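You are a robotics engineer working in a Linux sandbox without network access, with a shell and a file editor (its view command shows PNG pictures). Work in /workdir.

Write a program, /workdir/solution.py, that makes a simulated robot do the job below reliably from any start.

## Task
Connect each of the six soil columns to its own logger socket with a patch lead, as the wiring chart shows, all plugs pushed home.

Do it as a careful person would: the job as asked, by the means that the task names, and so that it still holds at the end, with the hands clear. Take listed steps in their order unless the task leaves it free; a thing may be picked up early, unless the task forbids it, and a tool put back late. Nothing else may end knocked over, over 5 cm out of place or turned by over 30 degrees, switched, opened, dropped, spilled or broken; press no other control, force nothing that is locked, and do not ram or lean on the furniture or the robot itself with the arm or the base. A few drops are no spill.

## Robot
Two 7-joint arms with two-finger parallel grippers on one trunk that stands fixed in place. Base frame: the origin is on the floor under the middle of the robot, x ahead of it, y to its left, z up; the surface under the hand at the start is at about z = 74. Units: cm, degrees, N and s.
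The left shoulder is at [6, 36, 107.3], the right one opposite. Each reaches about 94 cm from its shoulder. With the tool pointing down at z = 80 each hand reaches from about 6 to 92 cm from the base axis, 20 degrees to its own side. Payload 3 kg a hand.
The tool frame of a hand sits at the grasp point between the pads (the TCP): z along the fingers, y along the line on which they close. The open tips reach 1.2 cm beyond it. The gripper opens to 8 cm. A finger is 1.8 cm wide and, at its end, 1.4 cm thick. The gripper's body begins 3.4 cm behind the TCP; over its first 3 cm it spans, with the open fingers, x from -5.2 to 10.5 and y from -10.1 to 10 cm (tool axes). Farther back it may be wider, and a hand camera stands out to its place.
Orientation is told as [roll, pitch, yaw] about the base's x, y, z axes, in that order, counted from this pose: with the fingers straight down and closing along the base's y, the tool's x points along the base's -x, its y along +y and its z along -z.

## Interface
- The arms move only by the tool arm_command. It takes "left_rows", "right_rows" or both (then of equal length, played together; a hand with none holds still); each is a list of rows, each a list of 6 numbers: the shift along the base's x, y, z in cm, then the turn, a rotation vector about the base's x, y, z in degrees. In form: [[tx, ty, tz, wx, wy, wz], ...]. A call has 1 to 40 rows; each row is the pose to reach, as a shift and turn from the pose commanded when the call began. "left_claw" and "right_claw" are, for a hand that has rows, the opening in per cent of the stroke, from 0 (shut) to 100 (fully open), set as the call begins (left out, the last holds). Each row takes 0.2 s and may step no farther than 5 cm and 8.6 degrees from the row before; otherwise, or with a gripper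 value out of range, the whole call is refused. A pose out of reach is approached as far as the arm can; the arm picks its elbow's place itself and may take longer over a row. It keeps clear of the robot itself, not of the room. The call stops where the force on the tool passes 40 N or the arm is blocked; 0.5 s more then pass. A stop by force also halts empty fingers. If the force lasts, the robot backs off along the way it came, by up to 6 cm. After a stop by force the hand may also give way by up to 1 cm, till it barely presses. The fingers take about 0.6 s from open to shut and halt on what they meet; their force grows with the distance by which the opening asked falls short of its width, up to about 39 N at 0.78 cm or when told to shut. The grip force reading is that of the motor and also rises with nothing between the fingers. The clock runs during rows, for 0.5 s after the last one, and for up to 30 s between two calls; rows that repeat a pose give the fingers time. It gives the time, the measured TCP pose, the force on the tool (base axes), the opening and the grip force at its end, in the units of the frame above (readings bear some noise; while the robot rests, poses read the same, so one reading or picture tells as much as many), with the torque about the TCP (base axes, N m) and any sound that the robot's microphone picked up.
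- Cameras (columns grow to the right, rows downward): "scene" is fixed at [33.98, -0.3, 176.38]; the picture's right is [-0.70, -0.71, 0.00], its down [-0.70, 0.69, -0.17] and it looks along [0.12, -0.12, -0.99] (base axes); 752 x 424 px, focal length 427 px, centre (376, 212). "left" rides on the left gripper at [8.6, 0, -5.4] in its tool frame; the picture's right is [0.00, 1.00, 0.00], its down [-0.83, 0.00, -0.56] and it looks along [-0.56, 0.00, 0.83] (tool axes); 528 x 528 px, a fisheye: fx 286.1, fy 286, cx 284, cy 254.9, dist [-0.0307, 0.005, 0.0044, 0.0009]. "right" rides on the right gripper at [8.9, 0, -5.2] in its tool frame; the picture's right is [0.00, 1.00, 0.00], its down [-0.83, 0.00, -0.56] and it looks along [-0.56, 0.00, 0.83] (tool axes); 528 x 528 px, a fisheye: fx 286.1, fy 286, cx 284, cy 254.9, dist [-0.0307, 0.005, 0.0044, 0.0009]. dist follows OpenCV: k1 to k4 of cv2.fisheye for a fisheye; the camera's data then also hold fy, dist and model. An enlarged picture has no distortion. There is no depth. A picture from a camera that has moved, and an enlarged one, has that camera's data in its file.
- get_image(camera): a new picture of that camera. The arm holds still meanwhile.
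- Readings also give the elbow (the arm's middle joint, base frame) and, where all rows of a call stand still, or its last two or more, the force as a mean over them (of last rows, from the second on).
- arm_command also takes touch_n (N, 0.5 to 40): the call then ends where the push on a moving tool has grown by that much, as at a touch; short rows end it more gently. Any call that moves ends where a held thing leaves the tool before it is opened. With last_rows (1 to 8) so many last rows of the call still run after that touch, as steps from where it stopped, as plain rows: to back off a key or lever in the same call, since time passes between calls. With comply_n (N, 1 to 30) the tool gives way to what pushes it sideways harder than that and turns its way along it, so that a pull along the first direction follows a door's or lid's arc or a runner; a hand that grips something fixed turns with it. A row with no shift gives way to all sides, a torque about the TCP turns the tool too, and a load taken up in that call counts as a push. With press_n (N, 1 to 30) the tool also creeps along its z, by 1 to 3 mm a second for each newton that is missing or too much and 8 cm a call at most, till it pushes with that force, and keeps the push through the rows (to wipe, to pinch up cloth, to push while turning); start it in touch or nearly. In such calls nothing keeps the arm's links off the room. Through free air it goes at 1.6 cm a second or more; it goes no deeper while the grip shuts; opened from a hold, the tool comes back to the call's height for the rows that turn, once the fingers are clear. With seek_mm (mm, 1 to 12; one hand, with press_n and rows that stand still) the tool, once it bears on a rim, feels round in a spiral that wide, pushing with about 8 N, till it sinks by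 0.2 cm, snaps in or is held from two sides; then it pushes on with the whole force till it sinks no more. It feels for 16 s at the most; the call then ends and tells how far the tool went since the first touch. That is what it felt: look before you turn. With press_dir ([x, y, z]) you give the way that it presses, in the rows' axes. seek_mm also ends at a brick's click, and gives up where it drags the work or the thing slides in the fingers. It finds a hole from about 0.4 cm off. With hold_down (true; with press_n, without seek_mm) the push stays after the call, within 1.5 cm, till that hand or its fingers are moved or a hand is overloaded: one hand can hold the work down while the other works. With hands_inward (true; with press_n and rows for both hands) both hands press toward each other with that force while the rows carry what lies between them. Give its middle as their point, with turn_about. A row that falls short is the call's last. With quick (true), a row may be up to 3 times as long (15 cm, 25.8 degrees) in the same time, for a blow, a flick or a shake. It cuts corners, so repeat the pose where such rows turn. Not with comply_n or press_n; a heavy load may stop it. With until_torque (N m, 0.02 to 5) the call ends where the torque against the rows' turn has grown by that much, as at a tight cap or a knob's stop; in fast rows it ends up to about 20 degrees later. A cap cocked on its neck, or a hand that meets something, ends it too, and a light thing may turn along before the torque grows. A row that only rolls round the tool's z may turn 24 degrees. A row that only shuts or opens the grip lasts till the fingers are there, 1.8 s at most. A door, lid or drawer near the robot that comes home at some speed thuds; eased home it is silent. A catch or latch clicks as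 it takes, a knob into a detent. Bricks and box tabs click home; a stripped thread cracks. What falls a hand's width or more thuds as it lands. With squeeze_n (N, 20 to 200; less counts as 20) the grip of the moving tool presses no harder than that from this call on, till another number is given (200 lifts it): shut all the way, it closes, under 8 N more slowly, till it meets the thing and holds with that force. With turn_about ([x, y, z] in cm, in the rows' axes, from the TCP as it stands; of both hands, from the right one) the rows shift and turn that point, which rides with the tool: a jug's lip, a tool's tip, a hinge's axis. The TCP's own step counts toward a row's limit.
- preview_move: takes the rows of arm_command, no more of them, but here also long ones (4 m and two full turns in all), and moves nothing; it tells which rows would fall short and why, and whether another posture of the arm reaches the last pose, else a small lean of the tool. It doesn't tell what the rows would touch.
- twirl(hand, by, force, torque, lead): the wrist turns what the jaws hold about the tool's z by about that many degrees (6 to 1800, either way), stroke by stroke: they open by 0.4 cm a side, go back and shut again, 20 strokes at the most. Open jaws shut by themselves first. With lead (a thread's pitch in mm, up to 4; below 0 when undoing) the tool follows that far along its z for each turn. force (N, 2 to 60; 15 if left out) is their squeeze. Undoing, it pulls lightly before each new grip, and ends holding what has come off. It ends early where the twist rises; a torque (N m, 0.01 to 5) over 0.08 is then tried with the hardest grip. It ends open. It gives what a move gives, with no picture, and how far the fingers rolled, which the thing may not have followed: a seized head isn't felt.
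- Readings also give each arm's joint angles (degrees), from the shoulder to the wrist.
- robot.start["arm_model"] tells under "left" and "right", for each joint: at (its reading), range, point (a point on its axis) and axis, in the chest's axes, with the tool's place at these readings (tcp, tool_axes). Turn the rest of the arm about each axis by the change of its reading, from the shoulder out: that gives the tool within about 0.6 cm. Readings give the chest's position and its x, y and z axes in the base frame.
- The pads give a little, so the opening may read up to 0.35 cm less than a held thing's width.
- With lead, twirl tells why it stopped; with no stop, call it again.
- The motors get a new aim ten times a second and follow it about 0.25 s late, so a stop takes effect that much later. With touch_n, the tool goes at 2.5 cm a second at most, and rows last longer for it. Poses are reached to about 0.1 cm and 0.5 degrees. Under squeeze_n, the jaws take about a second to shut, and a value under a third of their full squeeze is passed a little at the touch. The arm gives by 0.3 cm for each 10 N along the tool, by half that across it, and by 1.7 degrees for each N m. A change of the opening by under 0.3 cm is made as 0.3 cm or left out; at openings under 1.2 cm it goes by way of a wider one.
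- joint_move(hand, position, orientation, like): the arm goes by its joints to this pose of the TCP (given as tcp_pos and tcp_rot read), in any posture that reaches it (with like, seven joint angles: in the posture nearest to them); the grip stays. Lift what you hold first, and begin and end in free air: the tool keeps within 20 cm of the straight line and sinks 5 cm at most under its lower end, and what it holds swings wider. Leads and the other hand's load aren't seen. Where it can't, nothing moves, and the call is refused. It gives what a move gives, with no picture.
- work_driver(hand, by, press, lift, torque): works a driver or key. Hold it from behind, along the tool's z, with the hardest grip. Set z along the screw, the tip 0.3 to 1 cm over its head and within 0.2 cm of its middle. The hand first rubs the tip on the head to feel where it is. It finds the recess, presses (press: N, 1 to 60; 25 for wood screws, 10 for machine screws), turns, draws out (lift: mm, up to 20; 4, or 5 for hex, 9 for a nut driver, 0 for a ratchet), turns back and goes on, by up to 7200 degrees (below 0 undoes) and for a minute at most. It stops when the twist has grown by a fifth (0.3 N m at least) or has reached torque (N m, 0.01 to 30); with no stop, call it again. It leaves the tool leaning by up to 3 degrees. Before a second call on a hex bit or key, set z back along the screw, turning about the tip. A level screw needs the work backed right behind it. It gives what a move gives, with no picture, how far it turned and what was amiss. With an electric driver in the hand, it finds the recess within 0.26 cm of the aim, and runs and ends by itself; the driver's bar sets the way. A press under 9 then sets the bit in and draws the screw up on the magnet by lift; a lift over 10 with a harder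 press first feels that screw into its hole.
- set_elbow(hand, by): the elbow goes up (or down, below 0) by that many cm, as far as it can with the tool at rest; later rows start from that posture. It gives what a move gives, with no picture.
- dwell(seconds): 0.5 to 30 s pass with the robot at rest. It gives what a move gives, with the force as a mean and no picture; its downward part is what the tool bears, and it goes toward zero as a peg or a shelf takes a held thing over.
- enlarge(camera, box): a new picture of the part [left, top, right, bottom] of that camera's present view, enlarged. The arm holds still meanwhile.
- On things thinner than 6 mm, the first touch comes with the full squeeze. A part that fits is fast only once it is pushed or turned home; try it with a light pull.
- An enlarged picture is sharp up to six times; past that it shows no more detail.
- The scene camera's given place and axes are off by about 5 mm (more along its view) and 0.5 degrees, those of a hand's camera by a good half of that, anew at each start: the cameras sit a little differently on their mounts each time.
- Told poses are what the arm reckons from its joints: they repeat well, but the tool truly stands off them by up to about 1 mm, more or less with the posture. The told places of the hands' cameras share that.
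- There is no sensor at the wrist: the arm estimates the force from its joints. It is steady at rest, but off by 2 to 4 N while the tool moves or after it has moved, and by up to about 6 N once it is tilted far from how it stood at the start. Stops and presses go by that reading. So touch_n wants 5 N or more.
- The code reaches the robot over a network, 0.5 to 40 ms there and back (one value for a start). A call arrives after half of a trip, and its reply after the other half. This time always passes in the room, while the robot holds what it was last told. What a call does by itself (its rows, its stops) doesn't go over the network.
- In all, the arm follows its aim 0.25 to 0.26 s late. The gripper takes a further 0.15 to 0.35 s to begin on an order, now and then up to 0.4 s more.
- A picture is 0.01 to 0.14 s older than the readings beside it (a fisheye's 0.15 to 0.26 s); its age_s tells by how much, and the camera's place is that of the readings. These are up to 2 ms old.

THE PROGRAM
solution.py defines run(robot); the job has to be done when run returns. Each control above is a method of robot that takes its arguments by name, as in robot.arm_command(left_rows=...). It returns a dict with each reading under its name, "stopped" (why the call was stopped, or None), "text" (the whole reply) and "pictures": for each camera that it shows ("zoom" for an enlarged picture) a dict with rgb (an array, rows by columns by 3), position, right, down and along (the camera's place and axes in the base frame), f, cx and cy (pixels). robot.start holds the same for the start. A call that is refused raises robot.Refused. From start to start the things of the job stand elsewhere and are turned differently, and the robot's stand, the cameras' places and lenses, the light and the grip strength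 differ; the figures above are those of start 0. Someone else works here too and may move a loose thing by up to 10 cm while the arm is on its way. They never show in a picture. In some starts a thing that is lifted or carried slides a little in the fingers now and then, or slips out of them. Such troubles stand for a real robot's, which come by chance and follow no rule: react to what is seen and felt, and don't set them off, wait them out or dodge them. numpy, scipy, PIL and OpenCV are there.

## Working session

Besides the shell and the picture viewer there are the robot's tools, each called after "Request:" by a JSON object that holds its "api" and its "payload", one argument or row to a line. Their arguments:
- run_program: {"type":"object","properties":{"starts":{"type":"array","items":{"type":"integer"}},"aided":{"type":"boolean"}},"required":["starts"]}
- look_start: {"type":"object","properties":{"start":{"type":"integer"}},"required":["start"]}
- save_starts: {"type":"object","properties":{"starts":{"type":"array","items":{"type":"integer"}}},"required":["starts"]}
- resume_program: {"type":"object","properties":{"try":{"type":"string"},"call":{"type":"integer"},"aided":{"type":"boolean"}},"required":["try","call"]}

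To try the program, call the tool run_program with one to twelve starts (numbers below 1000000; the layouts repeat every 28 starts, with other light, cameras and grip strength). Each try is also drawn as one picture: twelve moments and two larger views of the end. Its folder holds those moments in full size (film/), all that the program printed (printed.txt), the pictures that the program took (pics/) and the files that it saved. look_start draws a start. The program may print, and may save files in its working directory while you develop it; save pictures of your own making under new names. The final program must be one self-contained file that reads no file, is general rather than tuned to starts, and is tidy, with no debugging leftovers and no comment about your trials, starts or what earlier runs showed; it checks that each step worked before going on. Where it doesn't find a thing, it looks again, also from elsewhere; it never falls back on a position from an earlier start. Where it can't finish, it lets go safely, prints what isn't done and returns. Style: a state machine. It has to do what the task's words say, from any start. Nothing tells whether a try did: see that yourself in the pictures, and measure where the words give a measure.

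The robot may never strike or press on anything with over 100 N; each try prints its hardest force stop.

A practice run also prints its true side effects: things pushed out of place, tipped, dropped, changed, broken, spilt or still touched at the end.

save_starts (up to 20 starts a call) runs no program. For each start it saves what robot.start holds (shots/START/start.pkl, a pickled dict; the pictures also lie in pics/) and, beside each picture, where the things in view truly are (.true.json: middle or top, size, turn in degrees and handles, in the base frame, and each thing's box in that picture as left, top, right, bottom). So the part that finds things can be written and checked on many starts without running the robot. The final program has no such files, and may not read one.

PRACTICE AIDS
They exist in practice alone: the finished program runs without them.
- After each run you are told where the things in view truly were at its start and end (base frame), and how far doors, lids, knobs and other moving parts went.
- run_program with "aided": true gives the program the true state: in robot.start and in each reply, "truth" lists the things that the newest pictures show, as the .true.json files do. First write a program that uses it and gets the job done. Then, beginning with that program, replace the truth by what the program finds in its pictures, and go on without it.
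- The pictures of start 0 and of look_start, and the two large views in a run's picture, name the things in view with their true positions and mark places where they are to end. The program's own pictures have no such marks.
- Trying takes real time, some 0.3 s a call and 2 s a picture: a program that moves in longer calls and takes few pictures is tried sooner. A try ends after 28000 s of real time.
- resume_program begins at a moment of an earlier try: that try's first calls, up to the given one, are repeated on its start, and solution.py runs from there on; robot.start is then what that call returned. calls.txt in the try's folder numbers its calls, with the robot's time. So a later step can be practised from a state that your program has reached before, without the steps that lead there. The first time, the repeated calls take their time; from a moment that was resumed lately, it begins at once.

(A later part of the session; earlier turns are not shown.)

View /tmp/endcheck0.png

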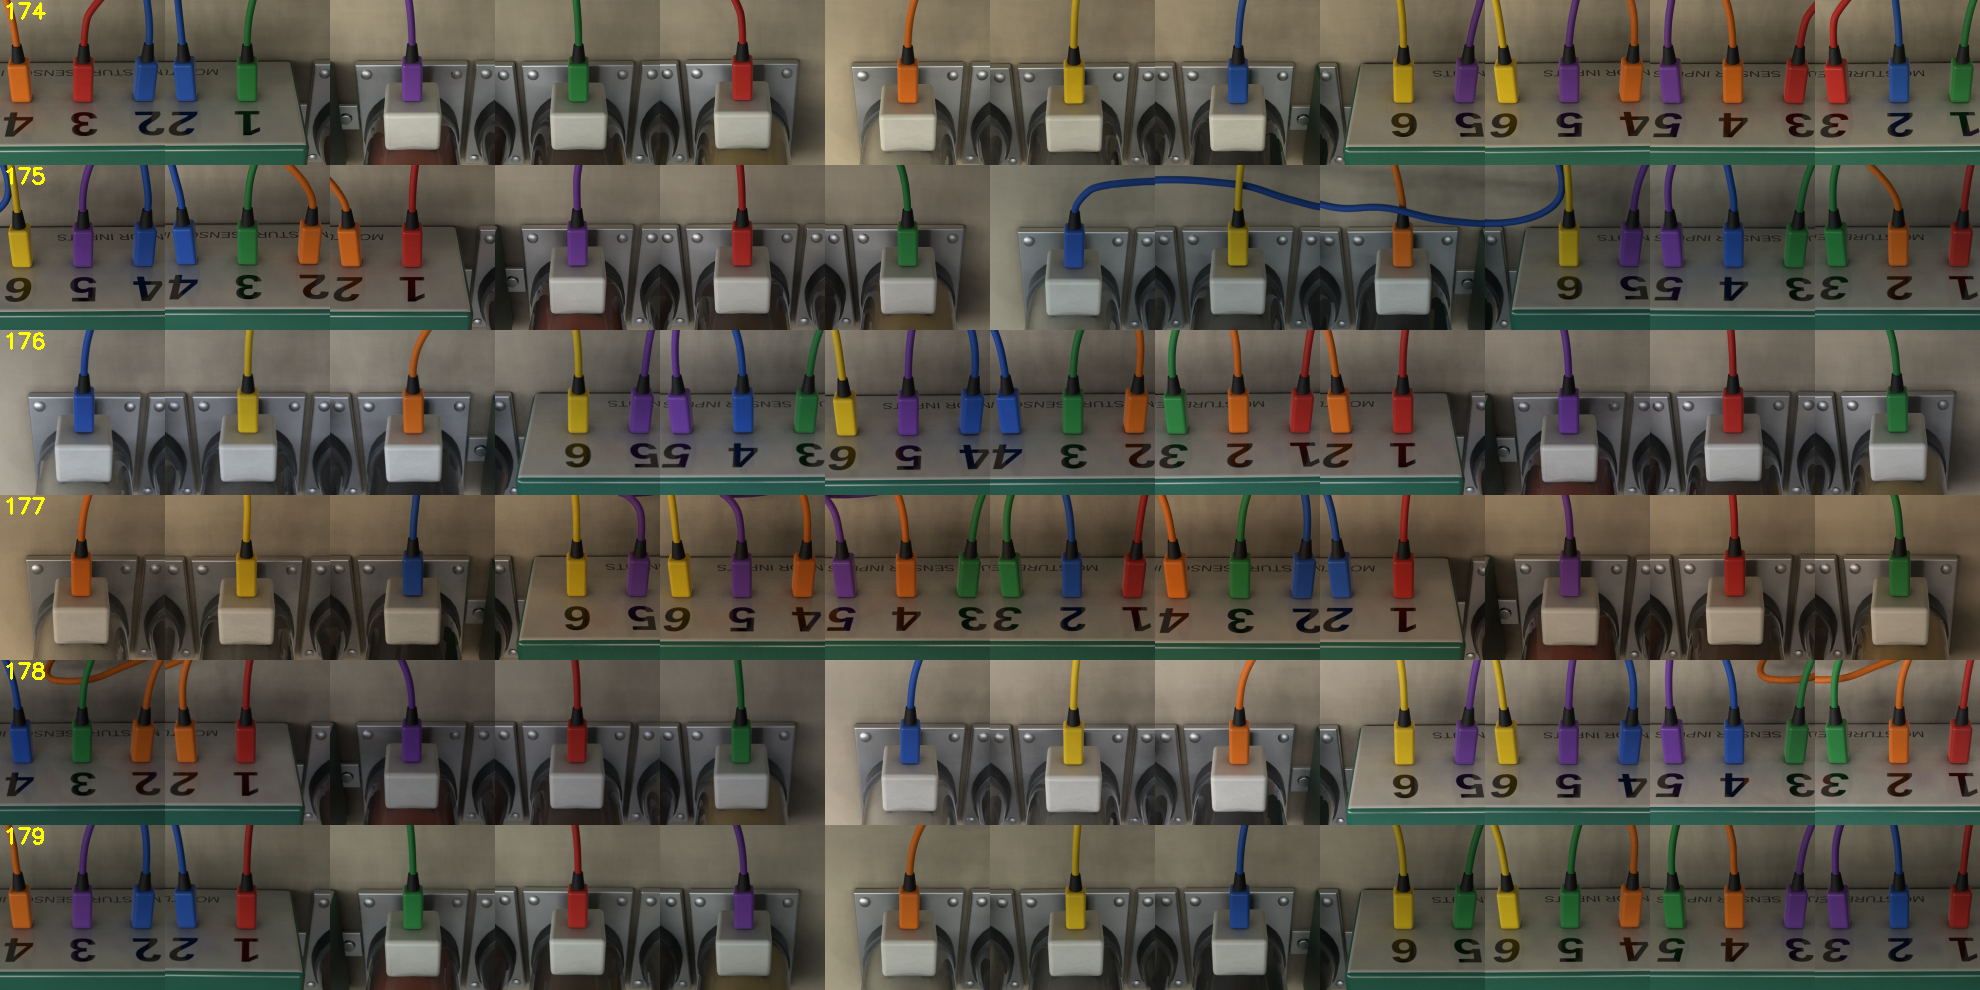

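View /tmp/endcheck1.png

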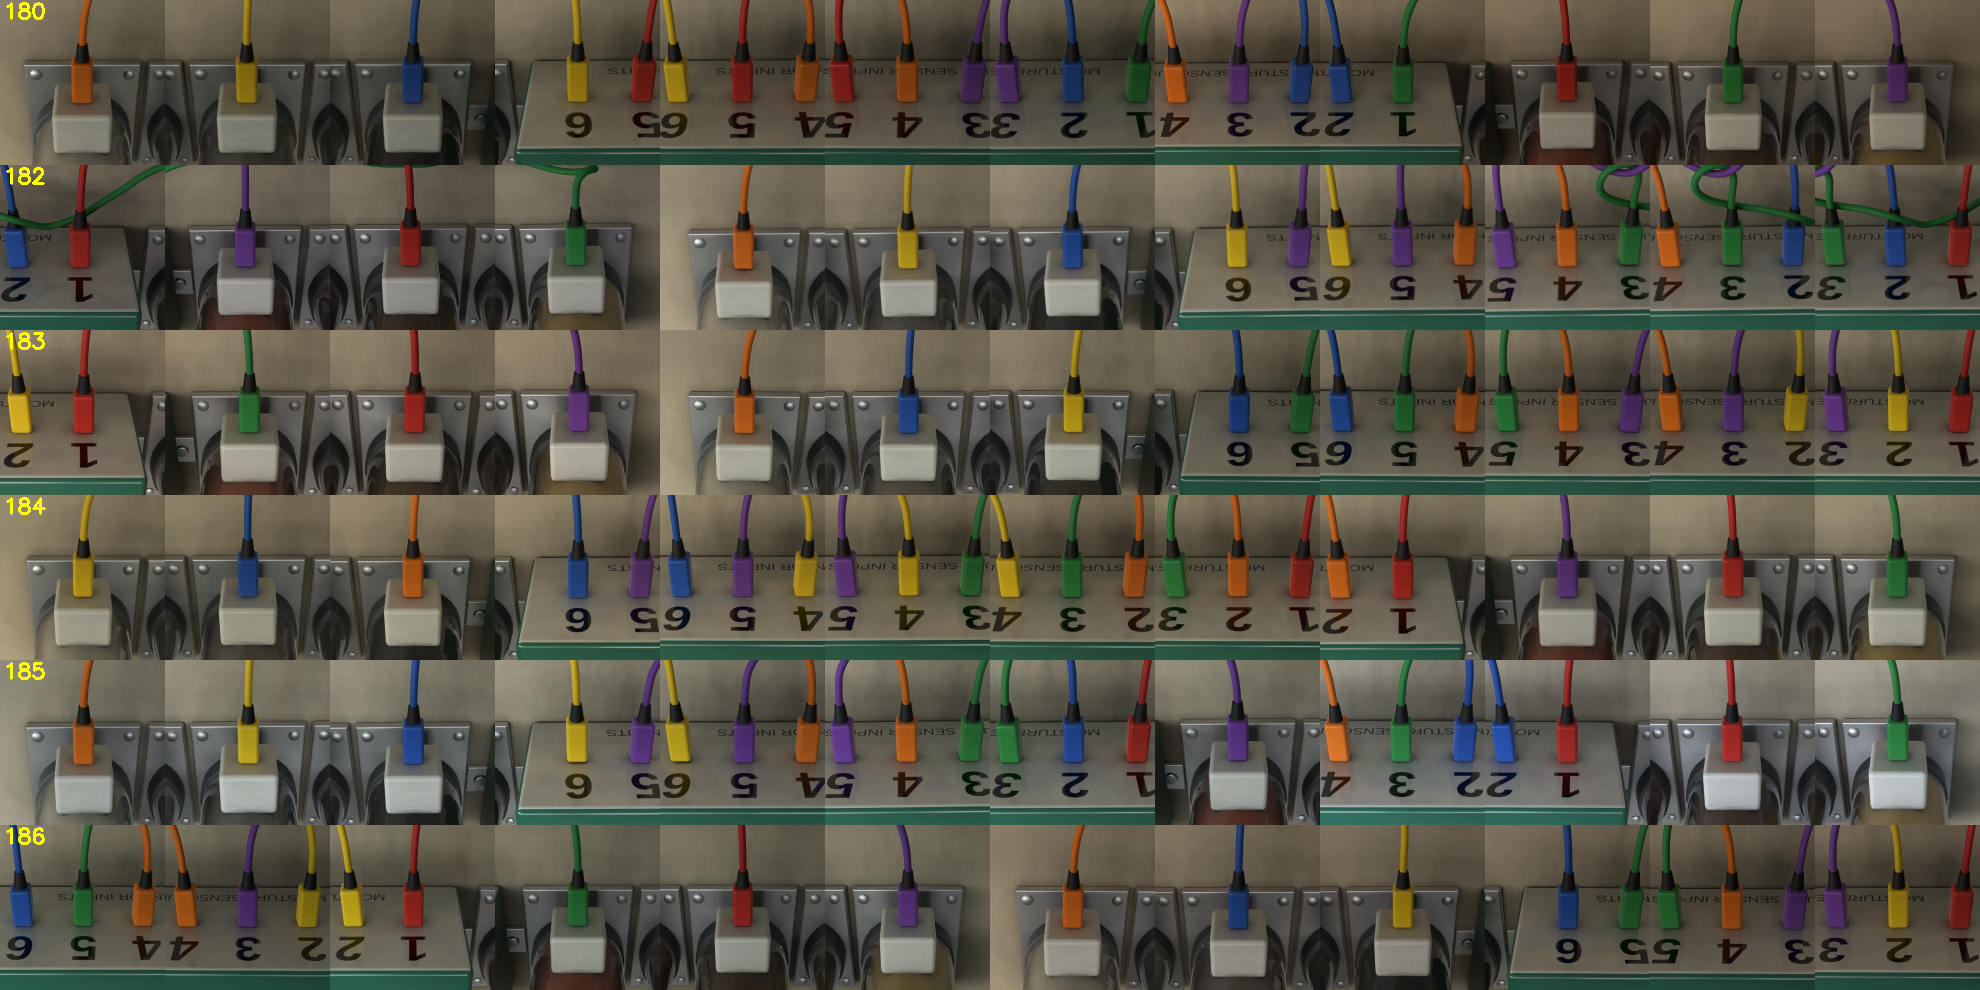

